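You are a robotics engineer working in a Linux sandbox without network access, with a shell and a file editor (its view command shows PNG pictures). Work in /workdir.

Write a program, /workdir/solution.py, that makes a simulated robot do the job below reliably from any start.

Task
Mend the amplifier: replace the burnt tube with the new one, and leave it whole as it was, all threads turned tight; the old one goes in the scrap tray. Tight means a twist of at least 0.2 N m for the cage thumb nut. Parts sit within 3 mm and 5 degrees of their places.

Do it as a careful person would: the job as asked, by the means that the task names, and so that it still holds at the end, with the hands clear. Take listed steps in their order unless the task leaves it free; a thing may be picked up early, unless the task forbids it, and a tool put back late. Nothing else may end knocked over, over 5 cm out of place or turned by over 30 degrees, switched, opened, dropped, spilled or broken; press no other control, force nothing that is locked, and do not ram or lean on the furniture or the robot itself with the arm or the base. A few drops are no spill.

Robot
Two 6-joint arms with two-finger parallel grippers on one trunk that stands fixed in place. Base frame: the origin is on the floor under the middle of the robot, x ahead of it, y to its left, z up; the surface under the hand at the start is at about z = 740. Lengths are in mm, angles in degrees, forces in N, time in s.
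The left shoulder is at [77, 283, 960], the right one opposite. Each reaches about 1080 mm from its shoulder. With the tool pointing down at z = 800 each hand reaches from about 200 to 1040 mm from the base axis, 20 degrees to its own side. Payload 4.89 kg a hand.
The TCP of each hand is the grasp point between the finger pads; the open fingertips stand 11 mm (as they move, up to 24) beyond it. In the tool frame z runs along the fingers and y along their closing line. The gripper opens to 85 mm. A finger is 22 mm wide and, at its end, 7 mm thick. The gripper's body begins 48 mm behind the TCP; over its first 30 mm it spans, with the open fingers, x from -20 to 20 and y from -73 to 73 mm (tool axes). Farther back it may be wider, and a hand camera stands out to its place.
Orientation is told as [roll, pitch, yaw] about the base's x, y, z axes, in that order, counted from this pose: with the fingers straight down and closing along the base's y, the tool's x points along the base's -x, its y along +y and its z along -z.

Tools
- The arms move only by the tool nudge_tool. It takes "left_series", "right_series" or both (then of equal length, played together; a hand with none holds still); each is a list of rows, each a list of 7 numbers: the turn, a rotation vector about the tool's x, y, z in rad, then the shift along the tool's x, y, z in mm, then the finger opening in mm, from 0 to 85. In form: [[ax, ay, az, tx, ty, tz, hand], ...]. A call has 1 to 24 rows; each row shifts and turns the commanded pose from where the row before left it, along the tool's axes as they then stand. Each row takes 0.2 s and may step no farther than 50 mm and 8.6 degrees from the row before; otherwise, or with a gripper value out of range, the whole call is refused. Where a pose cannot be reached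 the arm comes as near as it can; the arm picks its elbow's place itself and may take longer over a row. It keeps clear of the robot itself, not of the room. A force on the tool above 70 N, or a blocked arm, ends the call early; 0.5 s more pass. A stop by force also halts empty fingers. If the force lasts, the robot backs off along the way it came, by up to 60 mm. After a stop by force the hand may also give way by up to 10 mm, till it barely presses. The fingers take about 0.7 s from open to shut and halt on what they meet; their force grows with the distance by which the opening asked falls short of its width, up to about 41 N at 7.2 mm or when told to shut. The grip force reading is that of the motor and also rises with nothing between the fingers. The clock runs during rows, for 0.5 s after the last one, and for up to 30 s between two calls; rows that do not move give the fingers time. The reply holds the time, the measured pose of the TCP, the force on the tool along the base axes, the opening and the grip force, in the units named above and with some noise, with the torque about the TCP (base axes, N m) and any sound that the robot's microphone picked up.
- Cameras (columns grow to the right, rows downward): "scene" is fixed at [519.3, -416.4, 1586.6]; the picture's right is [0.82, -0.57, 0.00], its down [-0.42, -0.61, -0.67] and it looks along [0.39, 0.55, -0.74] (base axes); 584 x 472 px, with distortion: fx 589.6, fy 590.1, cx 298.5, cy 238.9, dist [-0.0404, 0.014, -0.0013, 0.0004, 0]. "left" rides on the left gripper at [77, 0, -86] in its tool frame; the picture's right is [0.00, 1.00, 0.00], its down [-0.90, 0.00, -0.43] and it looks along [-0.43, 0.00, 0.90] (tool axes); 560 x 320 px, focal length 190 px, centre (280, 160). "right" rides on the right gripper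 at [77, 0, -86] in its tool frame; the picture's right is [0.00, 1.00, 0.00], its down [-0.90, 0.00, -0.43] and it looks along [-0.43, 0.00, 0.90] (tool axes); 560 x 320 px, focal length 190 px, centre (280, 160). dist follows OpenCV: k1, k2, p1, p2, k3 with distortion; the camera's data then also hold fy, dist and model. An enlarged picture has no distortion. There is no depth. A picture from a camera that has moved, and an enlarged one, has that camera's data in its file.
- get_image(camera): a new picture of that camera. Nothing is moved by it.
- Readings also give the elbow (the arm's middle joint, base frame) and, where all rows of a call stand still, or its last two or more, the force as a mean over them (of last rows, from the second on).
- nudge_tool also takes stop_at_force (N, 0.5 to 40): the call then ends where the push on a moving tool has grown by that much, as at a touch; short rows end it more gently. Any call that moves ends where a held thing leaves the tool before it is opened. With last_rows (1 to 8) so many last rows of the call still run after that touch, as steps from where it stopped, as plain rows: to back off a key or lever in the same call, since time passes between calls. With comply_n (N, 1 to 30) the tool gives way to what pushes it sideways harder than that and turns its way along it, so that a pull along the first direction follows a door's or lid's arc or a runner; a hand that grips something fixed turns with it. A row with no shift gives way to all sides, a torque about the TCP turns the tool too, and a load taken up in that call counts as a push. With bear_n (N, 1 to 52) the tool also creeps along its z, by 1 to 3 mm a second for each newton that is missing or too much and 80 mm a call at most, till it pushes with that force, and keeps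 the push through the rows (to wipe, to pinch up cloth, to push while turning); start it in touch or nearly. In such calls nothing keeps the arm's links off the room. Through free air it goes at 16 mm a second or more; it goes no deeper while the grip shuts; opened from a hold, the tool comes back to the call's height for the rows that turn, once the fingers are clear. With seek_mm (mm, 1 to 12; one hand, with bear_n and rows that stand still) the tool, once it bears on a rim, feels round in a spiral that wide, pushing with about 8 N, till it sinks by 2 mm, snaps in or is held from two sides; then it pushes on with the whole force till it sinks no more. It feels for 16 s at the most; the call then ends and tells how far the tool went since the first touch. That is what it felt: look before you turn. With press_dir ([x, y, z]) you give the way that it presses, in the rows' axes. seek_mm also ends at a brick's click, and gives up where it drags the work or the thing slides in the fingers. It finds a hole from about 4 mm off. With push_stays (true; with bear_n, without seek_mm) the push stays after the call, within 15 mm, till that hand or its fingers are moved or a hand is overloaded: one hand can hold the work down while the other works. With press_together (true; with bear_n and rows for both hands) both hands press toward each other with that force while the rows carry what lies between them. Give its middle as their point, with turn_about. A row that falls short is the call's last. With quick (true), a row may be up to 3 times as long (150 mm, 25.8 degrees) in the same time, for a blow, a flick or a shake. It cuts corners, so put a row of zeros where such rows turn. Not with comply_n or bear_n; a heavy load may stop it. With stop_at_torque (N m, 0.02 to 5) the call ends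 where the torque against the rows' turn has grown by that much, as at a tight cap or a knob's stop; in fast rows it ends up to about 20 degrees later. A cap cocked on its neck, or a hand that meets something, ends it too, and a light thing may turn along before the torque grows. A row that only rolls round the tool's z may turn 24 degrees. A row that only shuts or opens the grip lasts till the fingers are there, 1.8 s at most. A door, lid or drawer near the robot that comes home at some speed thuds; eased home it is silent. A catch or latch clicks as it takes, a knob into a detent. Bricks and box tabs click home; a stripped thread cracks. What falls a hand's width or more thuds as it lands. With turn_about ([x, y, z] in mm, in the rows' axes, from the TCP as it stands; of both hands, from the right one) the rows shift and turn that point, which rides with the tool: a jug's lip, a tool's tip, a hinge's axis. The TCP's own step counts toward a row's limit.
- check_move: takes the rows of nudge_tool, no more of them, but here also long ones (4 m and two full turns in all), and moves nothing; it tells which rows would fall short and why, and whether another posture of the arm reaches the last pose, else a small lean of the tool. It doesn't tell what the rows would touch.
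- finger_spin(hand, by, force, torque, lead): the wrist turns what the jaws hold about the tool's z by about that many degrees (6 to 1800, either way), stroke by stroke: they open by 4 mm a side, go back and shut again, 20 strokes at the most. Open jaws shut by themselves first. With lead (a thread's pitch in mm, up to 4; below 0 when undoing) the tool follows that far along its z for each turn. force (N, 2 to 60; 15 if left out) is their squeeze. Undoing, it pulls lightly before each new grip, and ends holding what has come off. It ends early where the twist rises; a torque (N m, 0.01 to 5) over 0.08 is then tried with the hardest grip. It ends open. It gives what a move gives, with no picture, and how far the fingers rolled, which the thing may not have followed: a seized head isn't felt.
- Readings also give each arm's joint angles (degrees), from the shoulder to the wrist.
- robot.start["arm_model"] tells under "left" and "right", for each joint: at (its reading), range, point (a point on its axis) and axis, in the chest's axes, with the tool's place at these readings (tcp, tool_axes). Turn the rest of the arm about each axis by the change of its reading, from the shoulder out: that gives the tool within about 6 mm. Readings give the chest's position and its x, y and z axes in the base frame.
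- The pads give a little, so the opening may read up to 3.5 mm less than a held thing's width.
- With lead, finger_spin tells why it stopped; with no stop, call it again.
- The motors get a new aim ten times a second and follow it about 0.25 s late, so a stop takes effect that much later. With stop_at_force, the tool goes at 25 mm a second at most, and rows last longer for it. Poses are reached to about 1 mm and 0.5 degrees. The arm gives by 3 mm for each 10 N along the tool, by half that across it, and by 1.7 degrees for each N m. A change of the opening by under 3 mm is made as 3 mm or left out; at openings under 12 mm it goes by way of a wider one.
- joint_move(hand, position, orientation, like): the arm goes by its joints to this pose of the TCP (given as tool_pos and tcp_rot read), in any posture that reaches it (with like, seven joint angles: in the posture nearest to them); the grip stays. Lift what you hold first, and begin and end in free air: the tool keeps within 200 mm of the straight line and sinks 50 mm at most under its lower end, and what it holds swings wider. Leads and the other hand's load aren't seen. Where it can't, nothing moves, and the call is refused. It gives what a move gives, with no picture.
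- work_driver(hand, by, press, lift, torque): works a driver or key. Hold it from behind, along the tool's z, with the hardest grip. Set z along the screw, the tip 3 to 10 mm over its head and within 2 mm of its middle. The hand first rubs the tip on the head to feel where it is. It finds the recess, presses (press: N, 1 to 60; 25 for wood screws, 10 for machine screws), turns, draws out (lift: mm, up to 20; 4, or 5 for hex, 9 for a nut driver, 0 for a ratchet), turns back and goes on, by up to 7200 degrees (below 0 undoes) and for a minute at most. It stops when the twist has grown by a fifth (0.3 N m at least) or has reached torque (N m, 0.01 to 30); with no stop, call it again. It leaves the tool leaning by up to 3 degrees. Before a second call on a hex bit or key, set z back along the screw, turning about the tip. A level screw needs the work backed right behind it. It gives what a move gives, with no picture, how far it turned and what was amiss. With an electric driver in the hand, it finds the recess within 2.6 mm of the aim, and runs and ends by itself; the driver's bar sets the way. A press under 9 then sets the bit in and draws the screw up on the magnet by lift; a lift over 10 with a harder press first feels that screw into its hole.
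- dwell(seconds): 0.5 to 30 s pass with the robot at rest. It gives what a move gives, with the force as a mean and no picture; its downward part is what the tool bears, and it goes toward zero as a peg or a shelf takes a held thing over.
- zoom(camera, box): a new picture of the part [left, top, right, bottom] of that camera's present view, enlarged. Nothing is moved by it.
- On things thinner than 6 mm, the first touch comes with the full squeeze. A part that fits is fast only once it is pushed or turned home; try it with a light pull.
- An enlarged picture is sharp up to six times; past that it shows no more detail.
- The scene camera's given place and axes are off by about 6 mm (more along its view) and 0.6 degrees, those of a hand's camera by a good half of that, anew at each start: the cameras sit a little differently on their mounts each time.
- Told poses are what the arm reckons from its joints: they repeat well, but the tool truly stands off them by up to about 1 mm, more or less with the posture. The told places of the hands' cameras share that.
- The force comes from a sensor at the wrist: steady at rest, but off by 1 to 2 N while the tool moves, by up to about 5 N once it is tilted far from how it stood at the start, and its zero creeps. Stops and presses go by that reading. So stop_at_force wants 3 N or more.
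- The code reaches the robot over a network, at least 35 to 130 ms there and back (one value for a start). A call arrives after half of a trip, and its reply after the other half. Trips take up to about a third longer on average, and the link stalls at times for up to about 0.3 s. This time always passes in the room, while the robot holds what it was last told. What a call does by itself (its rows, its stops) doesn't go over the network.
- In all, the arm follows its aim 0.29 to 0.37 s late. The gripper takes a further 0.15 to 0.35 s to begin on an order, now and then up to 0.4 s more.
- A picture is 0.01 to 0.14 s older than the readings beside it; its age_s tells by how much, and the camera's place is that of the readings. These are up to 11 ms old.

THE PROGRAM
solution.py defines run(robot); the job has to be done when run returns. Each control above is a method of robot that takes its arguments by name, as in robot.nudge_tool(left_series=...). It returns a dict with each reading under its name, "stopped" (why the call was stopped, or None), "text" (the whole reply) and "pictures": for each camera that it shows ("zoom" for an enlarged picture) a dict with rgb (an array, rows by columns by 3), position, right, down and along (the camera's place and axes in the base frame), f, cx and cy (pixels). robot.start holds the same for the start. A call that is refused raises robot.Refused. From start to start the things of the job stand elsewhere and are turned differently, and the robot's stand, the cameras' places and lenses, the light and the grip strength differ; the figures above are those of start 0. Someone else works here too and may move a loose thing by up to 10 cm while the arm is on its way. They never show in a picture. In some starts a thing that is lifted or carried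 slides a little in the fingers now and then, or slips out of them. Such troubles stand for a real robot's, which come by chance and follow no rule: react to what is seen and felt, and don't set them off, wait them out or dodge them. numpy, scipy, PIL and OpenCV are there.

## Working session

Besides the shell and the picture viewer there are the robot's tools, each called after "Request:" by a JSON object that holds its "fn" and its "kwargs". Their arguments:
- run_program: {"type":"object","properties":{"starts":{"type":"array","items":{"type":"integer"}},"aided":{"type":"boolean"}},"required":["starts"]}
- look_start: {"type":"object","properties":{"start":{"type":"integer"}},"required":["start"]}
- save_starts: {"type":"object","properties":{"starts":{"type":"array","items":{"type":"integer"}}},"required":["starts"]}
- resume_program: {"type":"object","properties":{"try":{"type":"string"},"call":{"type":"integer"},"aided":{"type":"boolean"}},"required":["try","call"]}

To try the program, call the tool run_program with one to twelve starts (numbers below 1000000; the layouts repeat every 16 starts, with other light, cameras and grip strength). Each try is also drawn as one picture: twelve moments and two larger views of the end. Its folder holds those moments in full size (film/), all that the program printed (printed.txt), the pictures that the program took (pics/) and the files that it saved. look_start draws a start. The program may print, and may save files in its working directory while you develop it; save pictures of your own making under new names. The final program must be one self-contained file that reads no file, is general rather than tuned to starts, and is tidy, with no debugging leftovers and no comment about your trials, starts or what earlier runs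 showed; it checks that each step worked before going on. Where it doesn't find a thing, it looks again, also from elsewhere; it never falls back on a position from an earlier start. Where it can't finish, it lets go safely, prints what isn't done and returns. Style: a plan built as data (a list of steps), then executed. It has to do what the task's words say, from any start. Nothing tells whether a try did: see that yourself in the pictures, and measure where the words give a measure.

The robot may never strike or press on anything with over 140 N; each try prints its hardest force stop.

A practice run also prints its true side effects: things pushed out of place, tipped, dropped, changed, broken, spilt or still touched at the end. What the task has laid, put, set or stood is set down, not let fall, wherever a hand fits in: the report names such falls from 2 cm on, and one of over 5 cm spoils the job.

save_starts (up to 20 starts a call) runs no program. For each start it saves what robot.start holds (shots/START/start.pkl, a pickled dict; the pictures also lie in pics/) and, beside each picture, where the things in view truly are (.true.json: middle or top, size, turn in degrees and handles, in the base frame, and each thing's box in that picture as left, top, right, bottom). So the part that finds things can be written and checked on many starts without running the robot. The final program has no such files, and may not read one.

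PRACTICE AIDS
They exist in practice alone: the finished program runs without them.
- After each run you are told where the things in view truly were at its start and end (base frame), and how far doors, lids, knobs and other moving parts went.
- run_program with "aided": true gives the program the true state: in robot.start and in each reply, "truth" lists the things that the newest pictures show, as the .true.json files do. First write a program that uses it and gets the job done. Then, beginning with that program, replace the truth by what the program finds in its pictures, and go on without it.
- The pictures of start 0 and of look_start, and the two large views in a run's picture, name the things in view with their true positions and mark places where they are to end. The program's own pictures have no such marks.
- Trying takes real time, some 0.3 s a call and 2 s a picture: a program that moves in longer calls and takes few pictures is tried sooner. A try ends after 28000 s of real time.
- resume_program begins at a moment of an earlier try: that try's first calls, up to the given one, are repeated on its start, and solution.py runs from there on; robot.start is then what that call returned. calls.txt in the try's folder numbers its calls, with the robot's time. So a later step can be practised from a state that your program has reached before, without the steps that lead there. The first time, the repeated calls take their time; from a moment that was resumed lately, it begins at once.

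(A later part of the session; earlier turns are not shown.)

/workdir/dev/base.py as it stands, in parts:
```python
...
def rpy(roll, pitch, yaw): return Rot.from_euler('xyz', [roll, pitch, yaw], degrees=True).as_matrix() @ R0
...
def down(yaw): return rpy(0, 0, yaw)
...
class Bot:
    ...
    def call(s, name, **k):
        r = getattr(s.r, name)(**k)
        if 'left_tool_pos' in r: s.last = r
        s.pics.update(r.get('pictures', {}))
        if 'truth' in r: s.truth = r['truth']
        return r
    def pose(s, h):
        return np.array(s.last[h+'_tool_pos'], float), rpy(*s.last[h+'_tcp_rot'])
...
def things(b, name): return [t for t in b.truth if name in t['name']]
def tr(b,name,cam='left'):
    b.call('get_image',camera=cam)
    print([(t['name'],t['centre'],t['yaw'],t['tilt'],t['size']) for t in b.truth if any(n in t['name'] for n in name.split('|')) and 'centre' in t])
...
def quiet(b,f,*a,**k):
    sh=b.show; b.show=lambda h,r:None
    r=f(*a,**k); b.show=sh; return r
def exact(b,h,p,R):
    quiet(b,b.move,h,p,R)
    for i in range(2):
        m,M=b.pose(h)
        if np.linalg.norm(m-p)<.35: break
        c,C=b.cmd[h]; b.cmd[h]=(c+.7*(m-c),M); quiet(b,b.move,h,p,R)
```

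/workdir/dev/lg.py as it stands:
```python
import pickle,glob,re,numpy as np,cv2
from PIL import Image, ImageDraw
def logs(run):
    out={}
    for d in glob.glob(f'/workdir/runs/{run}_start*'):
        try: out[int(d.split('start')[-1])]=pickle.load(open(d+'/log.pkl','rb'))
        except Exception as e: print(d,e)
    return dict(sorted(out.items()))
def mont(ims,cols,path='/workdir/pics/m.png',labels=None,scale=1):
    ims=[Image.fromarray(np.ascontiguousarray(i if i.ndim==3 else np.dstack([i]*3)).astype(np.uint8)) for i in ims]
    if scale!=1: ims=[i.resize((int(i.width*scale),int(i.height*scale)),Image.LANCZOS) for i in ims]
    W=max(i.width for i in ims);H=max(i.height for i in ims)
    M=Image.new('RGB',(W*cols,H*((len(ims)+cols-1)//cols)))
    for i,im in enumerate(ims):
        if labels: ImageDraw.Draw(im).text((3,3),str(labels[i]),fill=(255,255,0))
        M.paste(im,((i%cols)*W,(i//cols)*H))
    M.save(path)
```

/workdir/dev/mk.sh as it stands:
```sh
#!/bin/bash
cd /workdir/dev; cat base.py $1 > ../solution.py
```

```bash
cd /workdir; for f in dev/e4.py dev/e5.py dev/e6.py dev/e7.py dev/e8.py; do echo "=== $f"; cat $f; done; cat shots/0/pics/*.true.json | head -150
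```

```text
=== dev/e4.py
def run(robot):
    b = Bot(robot); b.open['left']=0
    b.move('left', [870,140,930], down(90),step=10)
    b.move('left', [900,440,930], down(90))
    b.move('left', [900,440,820], down(90))
    b.move('left', [900,440,790], down(90),stop_at_force=4)
    b.grip('left',45)
    b.move('left', [900,440,860], down(90))
    b.zoom_at('left',[900,440,780],45)
    b.move('left', [900,440,860], down(0))
    b.zoom_at('left',[900,440,780],45)
    tr(b,'can')
    b.move('left', [900,440,930], down(0))
    b.move('left', [870,140,900], down(0),grip=85)
    b.zoom_at('left',[870,140,825],45)
    tr(b,'burnt')
    b.move('left', [870,140,900], down(90),grip=40)
    b.move('left', [870,140,848], down(90))
    b.grip('left',0)
    b.zoom_at('left',[870,140,830],50)
    for z in (850,852,854,856,858,860,863):
        b.move('left', [870,140,z], down(90),step=2)
    b.move('left', [870,140,930], down(90),step=10)
    tr(b,'burnt')
    b.zoom_at('left',[870,140,905],45)
    b.move('left', [870,140,930], down(0))
    b.zoom_at('left',[870,140,805],27)
    b.move('left', [930,140,900], down(0))
    b.zoom_at('left',[870,140,805],27)
    b.zoom_at('scene',[870,140,805],40)
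=== dev/e5.py
def run(robot):
    b = Bot(robot); b.open['left']=0
    b.call('get_image',camera='scene')
    b.move('left', [870,140,930], down(90),step=10)
    b.move('left', [900,440,930], down(90))
    b.move('left', [900,440,820], down(90))
    tr(b,'can')
    for z in (812,809,807,805,803,801,799):
        r=b.move('left', [900,440,z], down(90),step=2)
        tr(b,'can')
        if z in(812,805,799): b.zoom_at('scene',[900,440,775],40)
        if r['left_force'][2]>3: break
    b.zoom_at('left',[900,440,780],55)
    for w in (32,36,45):
        b.grip('left',w)
        tr(b,'can')
        b.zoom_at('scene',[900,440,775],40)
    b.move('left', [900,440,860], down(90))
    tr(b,'can')
    b.zoom_at('left',[900,440,780],45)
=== dev/e6.py
def run(robot):
    b = Bot(robot); b.show=lambda h,r: print('STOP',r['stopped']) if r['stopped'] else ([print(l) for l in r['text'].split('\n') if l.startswith('heard')])
    K=Kin(robot.start,'right'); log=[]
    def shot(tag,p=None,half=40):
        c=b.call('get_image',camera='right')['pictures']['right'] if p is None else b.zoom_at('right',p,half)
        log.append(dict(tag=tag,pic=c,read={k:v for k,v in b.last.items() if k!='pictures'},truth=b.truth))
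    def tube():
        t=[t for t in b.truth if t['name']=='new tube']
        return t[0] if t else None
    def rel(tag):
        shot(tag); t=tube(); p,R=b.pose('right')
        if t: print(tag,b.last['clock'],t['centre'],t['yaw'],t['tilt'],'in hand',(R.T@(t['centre']-p)).round(1),'w',b.last['right_width'])
        else: print(tag,'unseen',b.last['right_width'])
    amp=np.array(things(b,'tube cage')[0]['centre'])
    def reach(p,yaw):
        for lean in range(0,30,3):
            d=unit([p[0]-60,p[1]+420,0]); R=rotv(np.cross(d,[0,0,1])*np.radians(lean))@down(yaw)
            q=K.ik(np.array(p,float)+[0,0,40],R,K.at)
            if q is not None and q[2]>18: return R
    b.move('right',[800,amp[1]-230,930],reach([800,amp[1]-230,900],0)); rel('over')
    for rep in range(3):
        for k in range(3):
            t=tube(); c=np.array(t['centre']); y=(t['yaw']+90+180)%360-180
            ys=[y,(y+360)%360-180]
            ys=[a for a in ys if abs(a)<150]
            y=max(ys,key=lambda a:np.linalg.norm((c+down(a)@[77,0,0]-amp)[:2]))
            R=reach(c,y)
            b.move('right',c-R@[0,0,65],R,grip=85); rel('near')
            if np.linalg.norm(tube()['centre']-c)<5: break
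        shot('nearzoom',c,45)
        c=np.array(tube()['centre'])
        b.move('right',c-R@[0,0,45],R,grip=34)
        b.move('right',c-R@[0,0,17],R,stop_at_force=6)
        b.grip('right',0); rel('gripped'); shot('held',c,50)
        p,R=b.pose('right')
        b.move('right',p+[0,0,50],R,step=15); rel('lifted')
        for q in ([650,-100,830],[650,-250,830],[700,-100,830]):
            if b.last['right_width']<10: break
            b.move('right',q,R); rel('carried')
        if b.last['right_width']>10:
            shot('held2',b.pose('right')[0]+R@[0,0,17],50)
            b.move('right',[700,-100,790],R)
            b.move('right',[700,-100,755],R,stop_at_force=4)
            b.grip('right',34)
        p,R=b.pose('right')
        b.move('right',p+[0,0,70],R); rel('released')
        if tube() is None: break
    pickle.dump(log,open('log.pkl','wb'))
=== dev/e7.py
def leaned(heading, lean):
    # tool whose fingers point down and toward heading; camera on the low side for lean>0
    return rotv([0,0,np.radians(heading)])@rotv([0,-np.radians(lean),0])@R0
def run(robot):
    b = Bot(robot); b.open['left']=0; h='left'
    b.call('get_image',camera='scene')
    b.move(h, [870,140,960], down(90),step=15)
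    b.move(h, [900,440,960], down(90))
    b.move(h, [900,440,820], down(90))
    b.move(h, [900,440,800], down(90),stop_at_force=4)
    b.grip(h,40)
    b.move(h, [900,440,940], down(90))
    tr(b,'can')
    R=leaned(0,45); z=R[:,2]
    b.move(h, [780,140,940], R, grip=30)
    cross=np.array([870,140,824.]); p=cross-20*z
    b.move(h, p-50*z+[0,0,10], R)
    b.zoom_at(h,[870,140,825],50)
    b.move(h, p-20*z, R)
    b.move(h, p, R,stop_at_force=5)
    b.zoom_at(h,[870,140,825],50); b.zoom_at('scene',[870,140,825],40)
    b.grip(h,0)
    for dz in (1,2,3,4,5,7,10): b.move(h,p+[0,0,dz],R)
    b.zoom_at(h,[870,140,835],50)
    tr(b,'burnt')
    # put it back: the force profile of the socket
    for dz in (7,5,4,3,2,1,0,-1,-2,-3,-4,-5,-6): 
        r=b.move(h,p+[0,0,dz],R)
        if r['left_force'][2]>45: break
    tr(b,'burnt')
    b.move(h,p+[0,0,20],R,step=3)
    b.move(h,p+[0,0,60],R); b.move(h,p+[-150,0,60],R)
    R2=leaned(0,-45); 
    c2=np.array([680,140,751.])
    b.move(h,c2-20*R2[:,2]+[0,0,120],leaned(0,0))
    b.move(h,c2-20*R2[:,2]+[0,0,20],R2)
    b.move(h,c2-20*R2[:,2]+[0,0,-5],R2,stop_at_force=3.5)
    tr(b,'burnt')
    b.grip(h,32)
    b.move(h,b.pose(h)[0]+[0,0,30],R2)
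    b.zoom_at(h,c2,40); tr(b,'burnt')
    b.call('get_image',camera='scene')
=== dev/e8.py
def run(robot):
    b = Bot(robot); b.open['left']=32; h='right'; q=lambda *a,**k: quiet(b,b.move,*a,**k)
    q('left',[600,300,900],leaned(0,0))
    R=down(49); c=np.array([858,-138,762.])
    q(h,c+[0,0,70],R,grip=34); q(h,c+[0,0,17],R); b.grip(h,0); q(h,c+[0,0,60],R)
    R=down(90); q(h,[640,0,820],R); q(h,[640,0,775],R); b.move(h,[640,0,760],R,stop_at_force=3.5); b.grip(h,30); q(h,[640,0,850],R)
    tr(b,'new tube',h); c=np.array(things(b,'new tube')[0]['centre'])
    q(h,[520,-350,950],down(0))
    h='left'; R=leaned(90,-45); cross=c+[0,-4.5,0]; p=cross-20*R[:,2]
    q(h,p+[0,0,60],R,grip=34); b.zoom_at(h,c,40); exact(b,h,p+[0,0,15],R); b.move(h,p,R,stop_at_force=4); b.grip(h,0)
    b.zoom_at(h,c,50)
    q(h,p+[0,0,100],R); R=leaned(0,45); P=np.array([870,140,824.])-20*R[:,2]
    q(h,P+[-130,0,50],R); b.zoom_at(h,b.pose(h)[0]+20*R[:,2],50); exact(b,h,P+[0,0,25],R); tr(b,'new tube')
    for off in ([4,0],[3,0],[2,0],[1,0],[-2,0],[-3,0],[0,2],[0,3]):
        exact(b,h,P+[*off,12],R); print(off); b.move(h,P+[*off,2],R,step=2,stop_at_force=6)
        tr(b,'new tube')
    exact(b,h,P+[0,0,12],R); q(h,P+[0,0,0],R,step=3)
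    for dz in (-4,-8,-12,-16,-20):
        r=b.move(h,P+[0,0,dz],R,step=2)
        if 'snap' in r['text']: break
    q(h,P,R); b.grip(h,28); tr(b,'new tube'); b.zoom_at(h,[870,140,825],50)
    q(h,P-50*R[:,2],R); q(h,[800,200,950],down(90)); b.zoom_at(h,[870,140,830],50)
    # can
    R=down(90); q(h,[899.3,440.5,950],R,grip=42); q(h,[899.3,440.5,830],R); b.zoom_at(h,[899,440,800],50); q(h,[899.3,440.5,808.5],R); b.grip(h,0); b.zoom_at(h,[899,440,790],60)
    q(h,[899,440,960],R); q(h,[870,140,960],R); P=np.array([870,140,859.5])
    for off in ([3,0],[0,3],[0,-2],[0,0]):
        exact(b,h,P+[*off,58],R); print(off); b.move(h,P+[*off,2],R,step=5,stop_at_force=6); tr(b,'can')
    for dz in (-3,-6,-9,-12,-15):
        r=b.move(h,P+[0,0,dz],R,step=2)
        if 'snap' in r['text']: break
    q(h,P,R); b.grip(h,40); tr(b,'can'); q(h,[870,140,960],R)
    # cage
    q(h,[700,330,960],R,grip=70); exact(b,h,np.array([700,330,850.]),R); b.zoom_at(h,[700,330-74,813],30); q(h,[700,330,807.5],R); b.grip(h,0); b.zoom_at(h,[700,330-74,813],30)
    q(h,[700,330,975],R); q(h,[870,140,975],R); P=np.array([870,140,867.5]); exact(b,h,P+[0,0,95],R)
    for off in ([3,0],[2,0],[0,2],[0,-1.5],[0,0]):
        exact(b,h,P+[*off,20],R); b.zoom_at(h,[870,66,890],27); print(off); b.move(h,P+[*off,-3],R,step=3,stop_at_force=5); tr(b,'tube cage')
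    b.grip(h,70); q(h,[870,140,940],R); tr(b,'tube cage')
{"time_s": 0.0, "things": [{"name": "black tube cage", "centre": [870.0, 140.0, 836.0], "size": [180.0, 52.0, 73.0], "yaw": -90.0, "tilt": 0, "foot_top_z": [800.0, 873.0], "box": [157, 196, 239, 230]}, {"name": "new tube", "centre": [857.0, -137.0, 762.0], "size": [22.0, 22.0, 53.0], "yaw": -41.0, "tilt": 90, "foot_top_z": [751.0, 773.0], "box": [106, 185, 127, 198]}, {"name": "red screening can", "centre": [870.0, 140.0, 833.0], "size": [30.0, 28.0, 62.0], "yaw": -90.0, "tilt": 0, "foot_top_z": [802.0, 864.0]}, {"name": "cage thumb nut", "centre": [870.0, 214.0, 879.0], "size": [26.0, 26.0, 13.0], "yaw": -90.0, "tilt": 0, "foot_top_z": [873.0, 886.0], "box": [219, 219, 231, 229]}, {"name": "cage thumb nut", "centre": [870.0, 66.0, 879.0], "size": [26.0, 26.0, 13.0], "yaw": -90.0, "tilt": 0, "foot_top_z": [873.0, 886.0], "box": [158, 219, 171, 230]}, {"name": "amp scrap", "top": [960.0, -150.0, 755.0], "size": [124.0, 84.0], "yaw": -90.0}]}{"time_s": 0.0, "things": [{"name": "black tube cage", "centre": [870.0, 140.0, 836.0], "size": [180.0, 52.0, 73.0], "yaw": -90.0, "tilt": 0, "foot_top_z": [800.0, 873.0], "box": [351, 218, 437, 253]}, {"name": "new tube", "centre": [857.0, -137.0, 762.0], "size": [22.0, 22.0, 53.0], "yaw": -41.0, "tilt": 90, "foot_top_z": [751.0, 773.0], "box": [280, 206, 295, 219]}, {"name": "red screening can", "centre": [870.0, 140.0, 833.0], "size": [30.0, 28.0, 62.0], "yaw": -90.0, "tilt": 0, "foot_top_z": [802.0, 864.0]}, {"name": "cage thumb nut", "centre": [870.0, 214.0, 879.0], "size": [26.0, 26.0, 13.0], "yaw": -90.0, "tilt": 0, "foot_top_z": [873.0, 886.0], "box": [423, 243, 436, 254]}, {"name": "cage thumb nut", "centre": [870.0, 66.0, 879.0], "size": [26.0, 26.0, 13.0], "yaw": -90.0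, "tilt": 0, "foot_top_z": [873.0, 886.0]}, {"name": "amp scrap", "top": [960.0, -150.0, 755.0], "size": [124.0, 84.0], "yaw": -90.0}]}{"time_s": 0.0, "things": [{"name": "black tube cage", "centre": [870.0, 140.0, 836.0], "size": [180.0, 52.0, 73.0], "yaw": -90.0, "tilt": 0, "foot_top_z": [800.0, 873.0], "box": [233, 195, 320, 302]}, {"name": "new tube", "centre": [857.0, -137.0, 762.0], "size": [22.0, 22.0, 53.0], "yaw": -41.0, "tilt": 90, "foot_top_z": [751.0, 773.0], "box": [363, 377, 378, 414]}, {"name": "red screening can", "centre": [870.0, 140.0, 833.0], "size": [30.0, 28.0, 62.0], "yaw": -90.0, "tilt": 0, "foot_top_z": [802.0, 864.0], "box": [268, 253, 282, 267]}, {"name": "cage thumb nut", "centre": [870.0, 214.0, 879.0], "size": [26.0, 26.0, 13.0], "yaw": -90.0, "tilt": 0, "foot_top_z": [873.0, 886.0], "box": [243, 196, 258, 210]}, {"name": "cage thumb nut", "centre": [870.0, 66.0, 879.0], "size": [26.0, 26.0, 13.0], "yaw": -90.0, "tilt": 0, "foot_top_z": [873.0, 886.0], "box": [293, 250, 309, 266]}, {"name": "amp scrap", "top": [960.0, -150.0, 755.0], "size": [124.0, 84.0], "yaw": -90.0}]}
```

View /workdir/start0/pics/000_scene.png

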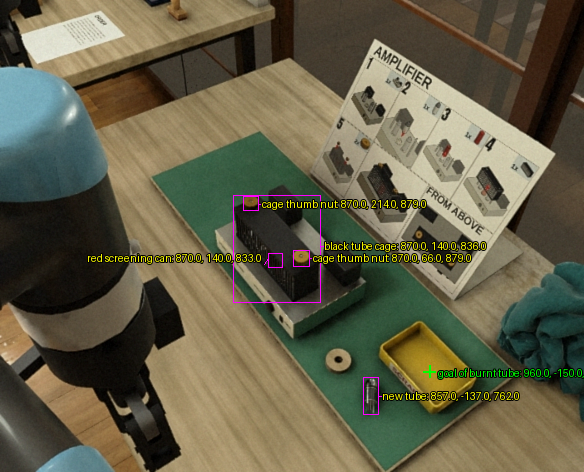

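```bash
cd /workdir; tail -5 runs/010_start0/calls.txt; ls runs/010_start0 runs/010_start0/pics | head -50; cat dev/e3.py; cat dev/e2.py | head -60
```

```text
277 719.1 s nudge_tool
278 719.2 s get_image
279 720.5 s nudge_tool
280 721.7 s nudge_tool
281 721.8 s get_image
runs/010_start0:
calls.txt
film
film.png
pics
printed.txt
solution.py

runs/010_start0/pics:
146_scene.json
146_scene.png
157_right.json
157_right.png
160_zoom.json
160_zoom.png
164_zoom.json
164_zoom.png
168_zoom.json
168_zoom.png
172_left.json
172_left.png
176_left.json
176_left.png
181_left.json
181_left.png
185_left.json
185_left.png
189_left.json
189_left.png
194_left.json
194_left.png
199_left.json
199_left.png
205_left.json
205_left.png
210_left.json
210_left.png
218_left.json
218_left.png
219_zoom.json
219_zoom.png
222_zoom.json
222_zoom.png
225_zoom.json
225_zoom.png
228_zoom.json
228_zoom.png
236_left.json
236_left.png
241_left.json
def run(robot):
    b = Bot(robot)
    b.move('left', [870,140,930], down(90), grip=75)
    b.move('left', [870,140,868], down(90))
    b.grip('left',0)
    tr(b,'cage')
    b.move('left', [870,140,880], down(90), step=3)
    b.move('left', [870,140,975], down(90), step=10)
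    tr(b,'cage')
    b.call('get_image',camera='scene')
    b.move('left', [700,330,975], down(90))
    b.move('left', [700,330,820], down(90))
    b.move('left', [700,330,790], down(90),stop_at_force=4)
    b.grip('left',75)
    b.move('left', [700,330,870], down(90))
    tr(b,'cage')
    b.move('left', [700,330,950], down(90))
    b.move('left', [870,140,950], down(0))
    tr(b,'tube|can')
    b.zoom_at('left',[870,140,830],50)
    b.zoom_at('scene',[870,140,830],45)
    b.move('left', [870,140,910], down(90),grip=50)
    b.zoom_at('left',[870,140,830],50)
    b.move('left', [870,140,860], down(90))
    b.grip('left',0)
    b.move('left', [870,140,875], down(90),step=2,stop_at_force=30)
    tr(b,'tube|can')
def tr(b,name,cam='left'):
    b.call('get_image',camera=cam)
    print([(t['name'],t['centre'],t['yaw'],t['tilt'],t['size']) for t in b.truth if name in t['name'] and 'centre' in t])
def run(robot):
    b = Bot(robot)
    b.move('right', [857,-137,800], down(-41))
    b.zoom_at('right',[857,-137,762],40)
    b.move('right', [857,-137,800], down(-131))
    b.zoom_at('right',[857,-137,762],40)
    b.move('right', [857,-137,850], down(0))
    b.move('right', [700,-237,950], down(0))
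    b.move('left', [870,214,960], down(0), grip=40)
    for y,park in ((214,[850,320]),(66,[850,370])):
        b.move('left', [870,y,930], down(0), grip=40)
        b.zoom_at('left',[870,y,880],30)
        b.move('left', [870,y,899], down(0))
        for i in range(8):
            r=b.call('finger_spin',hand='left',by=-1800,lead=-1.0); b.show('left',r)
            tr(b,'nut')
            if r['stopped'] or r['left_width']<30: break
        b.open['left']=0
        p,R=b.pose('left')
        b.move('left',p+[0,0,25],R)
        b.zoom_at('left',[870,y,890],50)
        b.move('left',[870,y,930],down(0))
        b.move('left',[*park,930],down(0))
        b.move('left',[*park,790],down(0))
        b.move('left',[*park,765],down(0),stop_at_force=4)
        b.grip('left',40)
        b.move('left',[*park,800],down(0))
        b.zoom_at('left',[*park,760],30)
        tr(b,'nut')
        b.move('left',[*park,930],down(0))
    b.move('left', [870,140,930], down(0), grip=85)
    b.call('get_image',camera='left')
    b.zoom_at('left',[870,66,880],27)
    b.zoom_at('left',[870,214,880],27)
```

```bash
cd /workdir; cat > dev/e9.py <<'EOF'
def run(robot):
    b = Bot(robot); h='left'; b.open[h]=40; q=lambda *a,**k: quiet(b,b.move,*a,**k)
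    def sh(tag,r): print(tag,r['clock'],r['left_tool_pos'],r['left_tcp_rot'][2],'F',r['left_force'],'T',r['left_ft_torque'][2],'w',r['left_width'],r['left_grasp_force'],(r['stopped'] or '')[:60],[l for l in r['text'].split('\n') if l.startswith('heard')])
    def roll(deg,w,**k):
        n=int(np.ceil(abs(deg)/23.9)); r=b.call('nudge_tool',left_series=[[0,0,float(np.radians(deg/n)),0,0,0,w]]*n,**k); return r
    q(h,[850,320,940],down(0),grip=40); tr(b,'nut')
    c=[t for t in things(b,'nut') if abs(t['centre'][1]-320)<20][0]['centre']
    exact(b,h,np.array([c[0],c[1],800.]),down(0)); q(h,[c[0],c[1],778.0],down(0)); quiet(b,b.grip,h,0)
    q(h,[c[0],c[1],930],down(0)); q(h,[870,214,930],down(0))
    q(h,[870,214,920],down(140)); exact(b,h,np.array([870,214,916.]),down(140)); tr(b,'nut')
    r=q(h,[870,214,900],down(140),step=2,stop_at_force=4); sh('touch',r); tr(b,'nut')
    p,R=b.pose(h); z=p[2]
    for s in range(9):
        stop=False
        for k in range(3):
            r=roll(100,0,stop_at_torque=0.12); 
            if k==2 or r['stopped']: sh(s,r)
            if r['stopped']: stop=True;break
        if stop: break
        b.call('nudge_tool',left_series=[[0,0,0,0,0,0,34]])
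        r=roll(-300,34)
        b.call('nudge_tool',left_series=[[0,0,0,0,0,0.83,34]])
        b.call('nudge_tool',left_series=[[0,0,0,0,0,0,0]])
    tr(b,'nut')
    for k in range(8):
        r=roll(3,0); sh('fine',r)
        if abs(r['left_ft_torque'][2])>0.45: break
    r=b.call('nudge_tool',left_series=[[0,0,0,0,0,0,34]]); sh('open',r)
EOF
dev/mk.sh e9.py
```

```text
(no output)
```

Request:
{"fn": "resume_program", "kwargs": {"try": "010_start0", "call": 281, "aided": true}}

```text
start 0: the program ran to its end; ended at 848 s after 76 calls; force stops 0; side effects: none; picture: runs/011_start0/film.png
truly, at the start (base frame, mm): black tube cage middle [870.0, 140.0, 836.0], turned -90.0 degrees; new tube middle [857.0, -137.0, 762.0], turned -41.0 degrees; red screening can middle [870.0, 140.0, 833.0], turned -90.0 degrees; cage thumb nut middle [870.0, 214.0, 879.0], turned -90.0 degrees; cage thumb nut middle [870.0, 66.0, 879.0], turned -90.0 degrees; amp scrap top [960.0, -150.0, 755.0], turned -90.0 degrees
truly, at the end (base frame, mm): black tube cage middle [871.0, 140.0, 836.0], turned -90.0 degrees; red screening can middle [870.0, 140.0, 834.0], turned -91.0 degrees; cage thumb nut middle [870.0, 214.0, 879.0], turned -89.0 degrees; cage thumb nut middle [850.0, 370.0, 757.0], turned -89.0 degrees; burnt tube middle [688.0, 141.0, 751.0], turned -90.0 degrees; amp scrap top [960.0, -150.0, 755.0], turned -90.0 degrees; amplifier chassis middle [895.0, 140.0, 818.0], turned -90.0 degrees; amplifier repair board middle [940.0, 140.0, 751.0], turned -90.0 degrees; tube amplifier leaflet middle [1193.0, 136.0, 873.0], turned -89.0 degrees; scrap tray middle [960.0, -150.0, 765.0], turned -90.0 degrees
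[('cage thumb nut', [850.0, 320.0, 757.0], 90.0, 0, [26.0, 26.0, 13.0]), ('cage thumb nut', [850.0, 370.0, 757.0], -89.0, 0, [26.0, 26.0, 13.0])]
[('cage thumb nut', [870.0, 215.0, 896.0], -130.0, 1, [26.0, 26.0, 13.0]), ('cage thumb nut', [850.0, 370.0, 757.0], -89.0, 0, [26.0, 26.0, 13.0])]
touch 740.8 [870.7, 214.0, 912.0] 140.2 F [0.0, -0.7, -0.2] T -0.01 w 26.0 40.0 stopped in row 5 (left hand): the force on the tool changed  []
[('cage thumb nut', [870.0, 215.0, 892.0], -130.0, 1, [26.0, 26.0, 13.0]), ('cage thumb nut', [850.0, 370.0, 757.0], -89.0, 0, [26.0, 26.0, 13.0])]
0 746.0 [870.3, 214.4, 912.1] -159.9 F [0.0, -0.2, 0.7] T 0.03 w 26.0 40.9  []
1 758.4 [870.2, 214.0, 910.4] -160.0 F [-0.8, -0.7, 0.2] T 0.05 w 24.0 40.7  []
2 771.9 [870.1, 213.9, 909.7] -159.9 F [-1.9, -2.7, 0.3] T 0.03 w 25.6 40.3  []
3 784.9 [870.0, 213.8, 909.2] -159.7 F [-0.7, -0.7, 0.8] T 0.05 w 25.6 40.7  []
4 797.4 [870.0, 213.8, 908.1] -160.0 F [-2.5, -2.3, 0.6] T 0.04 w 24.0 40.5  []
5 810.0 [870.0, 213.8, 907.1] -159.8 F [-1.8, -2.4, 0.4] T 0.03 w 25.6 40.8  []
6 822.3 [869.9, 214.0, 906.8] -159.8 F [-0.3, -0.6, 0.6] T 0.0 w 25.6 40.0  []
7 835.3 [870.1, 213.9, 905.7] -159.7 F [-0.8, -0.2, -1.7] T 0.02 w 24.0 40.7  []
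8 845.2 [870.2, 214.1, 905.7] 67.5 F [-0.5, -0.3, 0.3] T 0.15 w 24.4 41.1 stopped in row 5 (left hand): the torque grew by the amount  []
[('cage thumb nut', [870.0, 214.0, 879.0], -87.0, 0, [26.0, 26.0, 13.0]), ('cage thumb nut', [850.0, 370.0, 757.0], -89.0, 0, [26.0, 26.0, 13.0])]
fine 846.2 [870.2, 214.1, 905.7] 66.4 F [-0.4, -0.9, 0.4] T 0.56 w 24.4 40.8  []
open 847.5 [870.2, 214.1, 905.8] 65.4 F [-0.1, -0.6, 0.1] T 0.03 w 34.0 0.0  []
```

```bash
cd /workdir; cat > dev/t.py <<'EOF'
import sys; sys.path.insert(0,'/workdir/dev')
from lg import *
ims=[]
for s in range(16):
    st=pickle.load(open(f'/workdir/shots/{s}/start.pkl','rb'))
    ims.append(st['pictures']['left']['rgb'])
    c=st['pictures']['left']
    from base import *
    R=rpy(*st['left_tcp_rot']); p=np.array(st['left_tool_pos'])
    print(s,st['left_tool_pos'],st['right_tool_pos'],st['left_tcp_rot'],(R.T@(np.array(c['position'])-p)).round(1),(R.T@np.array(c['along'])).round(3),round(c['f'],1),c['cx'],c['cy'],[k for k in c if k not in('rgb','position','right','down','along','f','cx','cy')])
mont(ims,4,labels=list(range(16)),scale=0.8)
EOF
python3 dev/t.py
```

```text
0 [608.3, 351.0, 1147.5] [537.2, -161.1, 1137.3] [0.0, -0.1, 0.0] [ 76.5  -0.2 -86.3] [-0.429 -0.002  0.903] 189.9 280.0 160.0 ['age_s']
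1 [485.1, 280.5, 1117.8] [534.1, -169.9, 1104.8] [0.0, 0.0, -0.1] [ 76.9   0.3 -86.1] [-0.429  0.001  0.903] 189.9 280.0 160.0 ['age_s']
2 [698.1, 286.6, 1044.1] [541.3, -145.8, 1077.9] [0.0, 0.0, 0.0] [ 76.9   0.1 -86.1] [-0.43  -0.001  0.903] 189.9 280.0 160.0 ['age_s']
3 [558.8, 374.3, 1083.0] [624.1, -103.5, 1047.0] [0.0, 0.0, -0.1] [ 77.1   0.3 -86. ] [-0.432 -0.001  0.902] 189.9 280.0 160.0 ['age_s']
4 [558.0, 269.3, 1141.7] [517.7, -214.6, 1120.8] [0.0, 0.0, 0.0] [ 76.7   0.3 -86. ] [-0.428 -0.002  0.904] 189.9 280.0 160.0 ['age_s']
5 [589.6, 291.4, 1076.3] [537.3, -159.3, 1146.5] [0.0, 0.0, 0.0] [ 77.1   0.4 -86.1] [-0.43   0.     0.903] 189.9 280.0 160.0 ['age_s']
6 [557.7, 370.2, 1044.4] [598.9, -161.5, 1049.0] [0.0, 0.0, 0.0] [ 77.1   0.2 -85.9] [-0.43  -0.     0.903] 189.9 280.0 160.0 ['age_s']
7 [645.1, 419.5, 1118.8] [543.5, -137.0, 1056.4] [0.0, 0.0, 0.0] [ 77.2   0.3 -86.2] [-0.431 -0.001  0.902] 189.9 280.0 160.0 ['age_s']
8 [631.8, 286.2, 1124.1] [542.1, -142.1, 1102.6] [0.0, 0.0, -0.1] [ 76.1   0.3 -86.2] [-0.43   0.001  0.903] 189.9 280.0 160.0 ['age_s']
9 [643.1, 300.3, 1080.1] [618.8, -164.5, 1061.8] [0.0, 0.0, 0.0] [ 77.    0.1 -85.9] [-0.429 -0.002  0.903] 189.9 280.0 160.0 ['age_s']
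10 [540.7, 269.8, 1148.7] [571.3, -180.6, 1086.8] [0.0, 0.0, 0.0] [ 76.7  -0.2 -85.9] [-0.43   0.     0.903] 189.9 280.0 160.0 ['age_s']
11 [578.2, 244.8, 1078.7] [601.3, -248.8, 1044.7] [0.0, 0.0, 0.0] [ 77.2   0.3 -86.1] [-0.431 -0.001  0.902] 189.9 280.0 160.0 ['age_s']
12 [499.9, 254.2, 1091.3] [572.4, -233.4, 1062.0] [0.0, 0.0, 0.0] [ 77.2  -0.2 -86.1] [-0.43  -0.001  0.903] 189.9 280.0 160.0 ['age_s']
13 [463.0, 316.1, 1138.7] [545.1, -131.3, 1055.8] [0.0, 0.0, 0.0] [ 77.2   0.  -86. ] [-0.431  0.     0.902] 189.9 280.0 160.0 ['age_s']
14 [555.1, 314.7, 1103.6] [551.9, -97.1, 1057.7] [0.0, 0.1, -0.1] [ 77.2  -0.1 -85.8] [-0.43   0.001  0.903] 189.9 280.0 160.0 ['age_s']
15 [524.8, 310.3, 1096.7] [537.9, -155.3, 1053.1] [0.0, 0.0, 0.0] [ 76.5  -0.1 -85.9] [-0.431 -0.     0.903] 189.9 280.0 160.0 ['age_s']
```

View /workdir/pics/m.png

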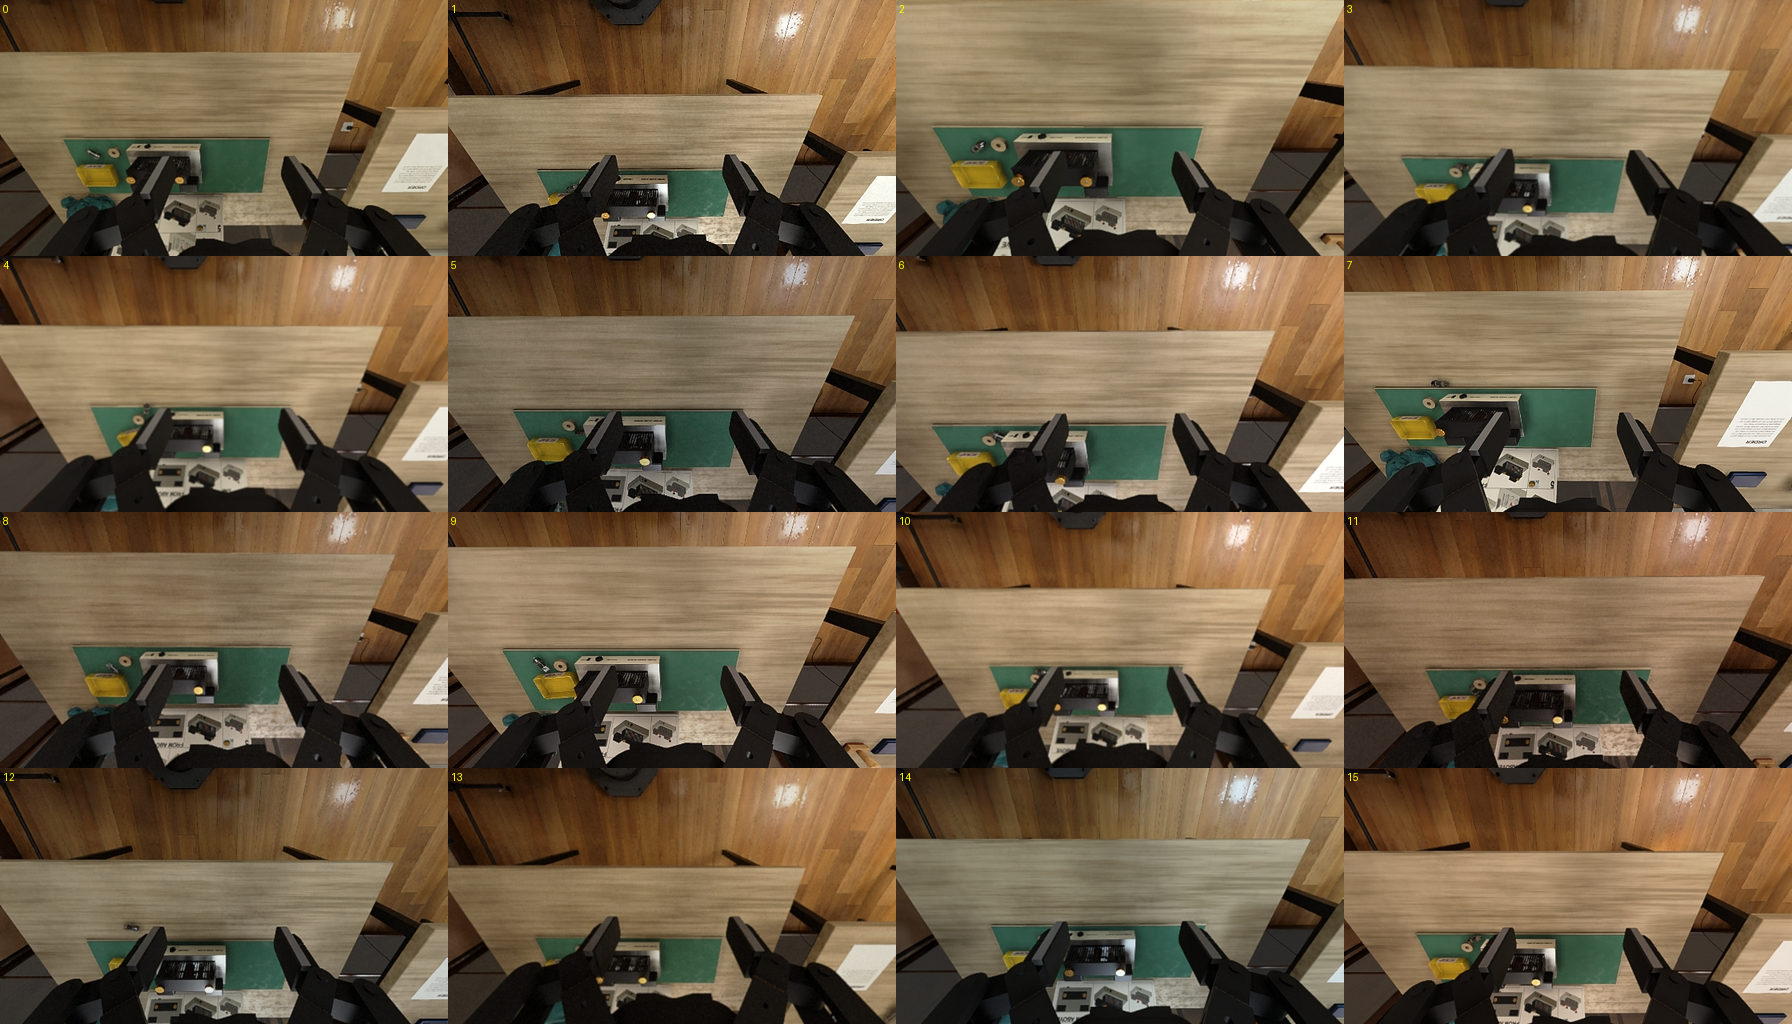

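```bash
cd /workdir; cat > dev/t.py <<'EOF'
import sys; sys.path.insert(0,'/workdir/dev')
from lg import *
L=logs('008'); ims=[];lab=[]
for s,l in L.items():
    z=[e for e in l if e['tag']=='nearzoom']
    for e in z[:2]:
        ims.append(e['pic']['rgb'][:,110:450]); lab.append(s)
mont(ims,6,labels=lab,scale=0.9)
ims=[[e for e in l if e['tag']=='over'][0]['pic']['rgb'] for s,l in L.items()]
mont(ims,3,path='/workdir/pics/m2.png',labels=list(L))
EOF
python3 dev/t.py
```

```text
(no output)
```

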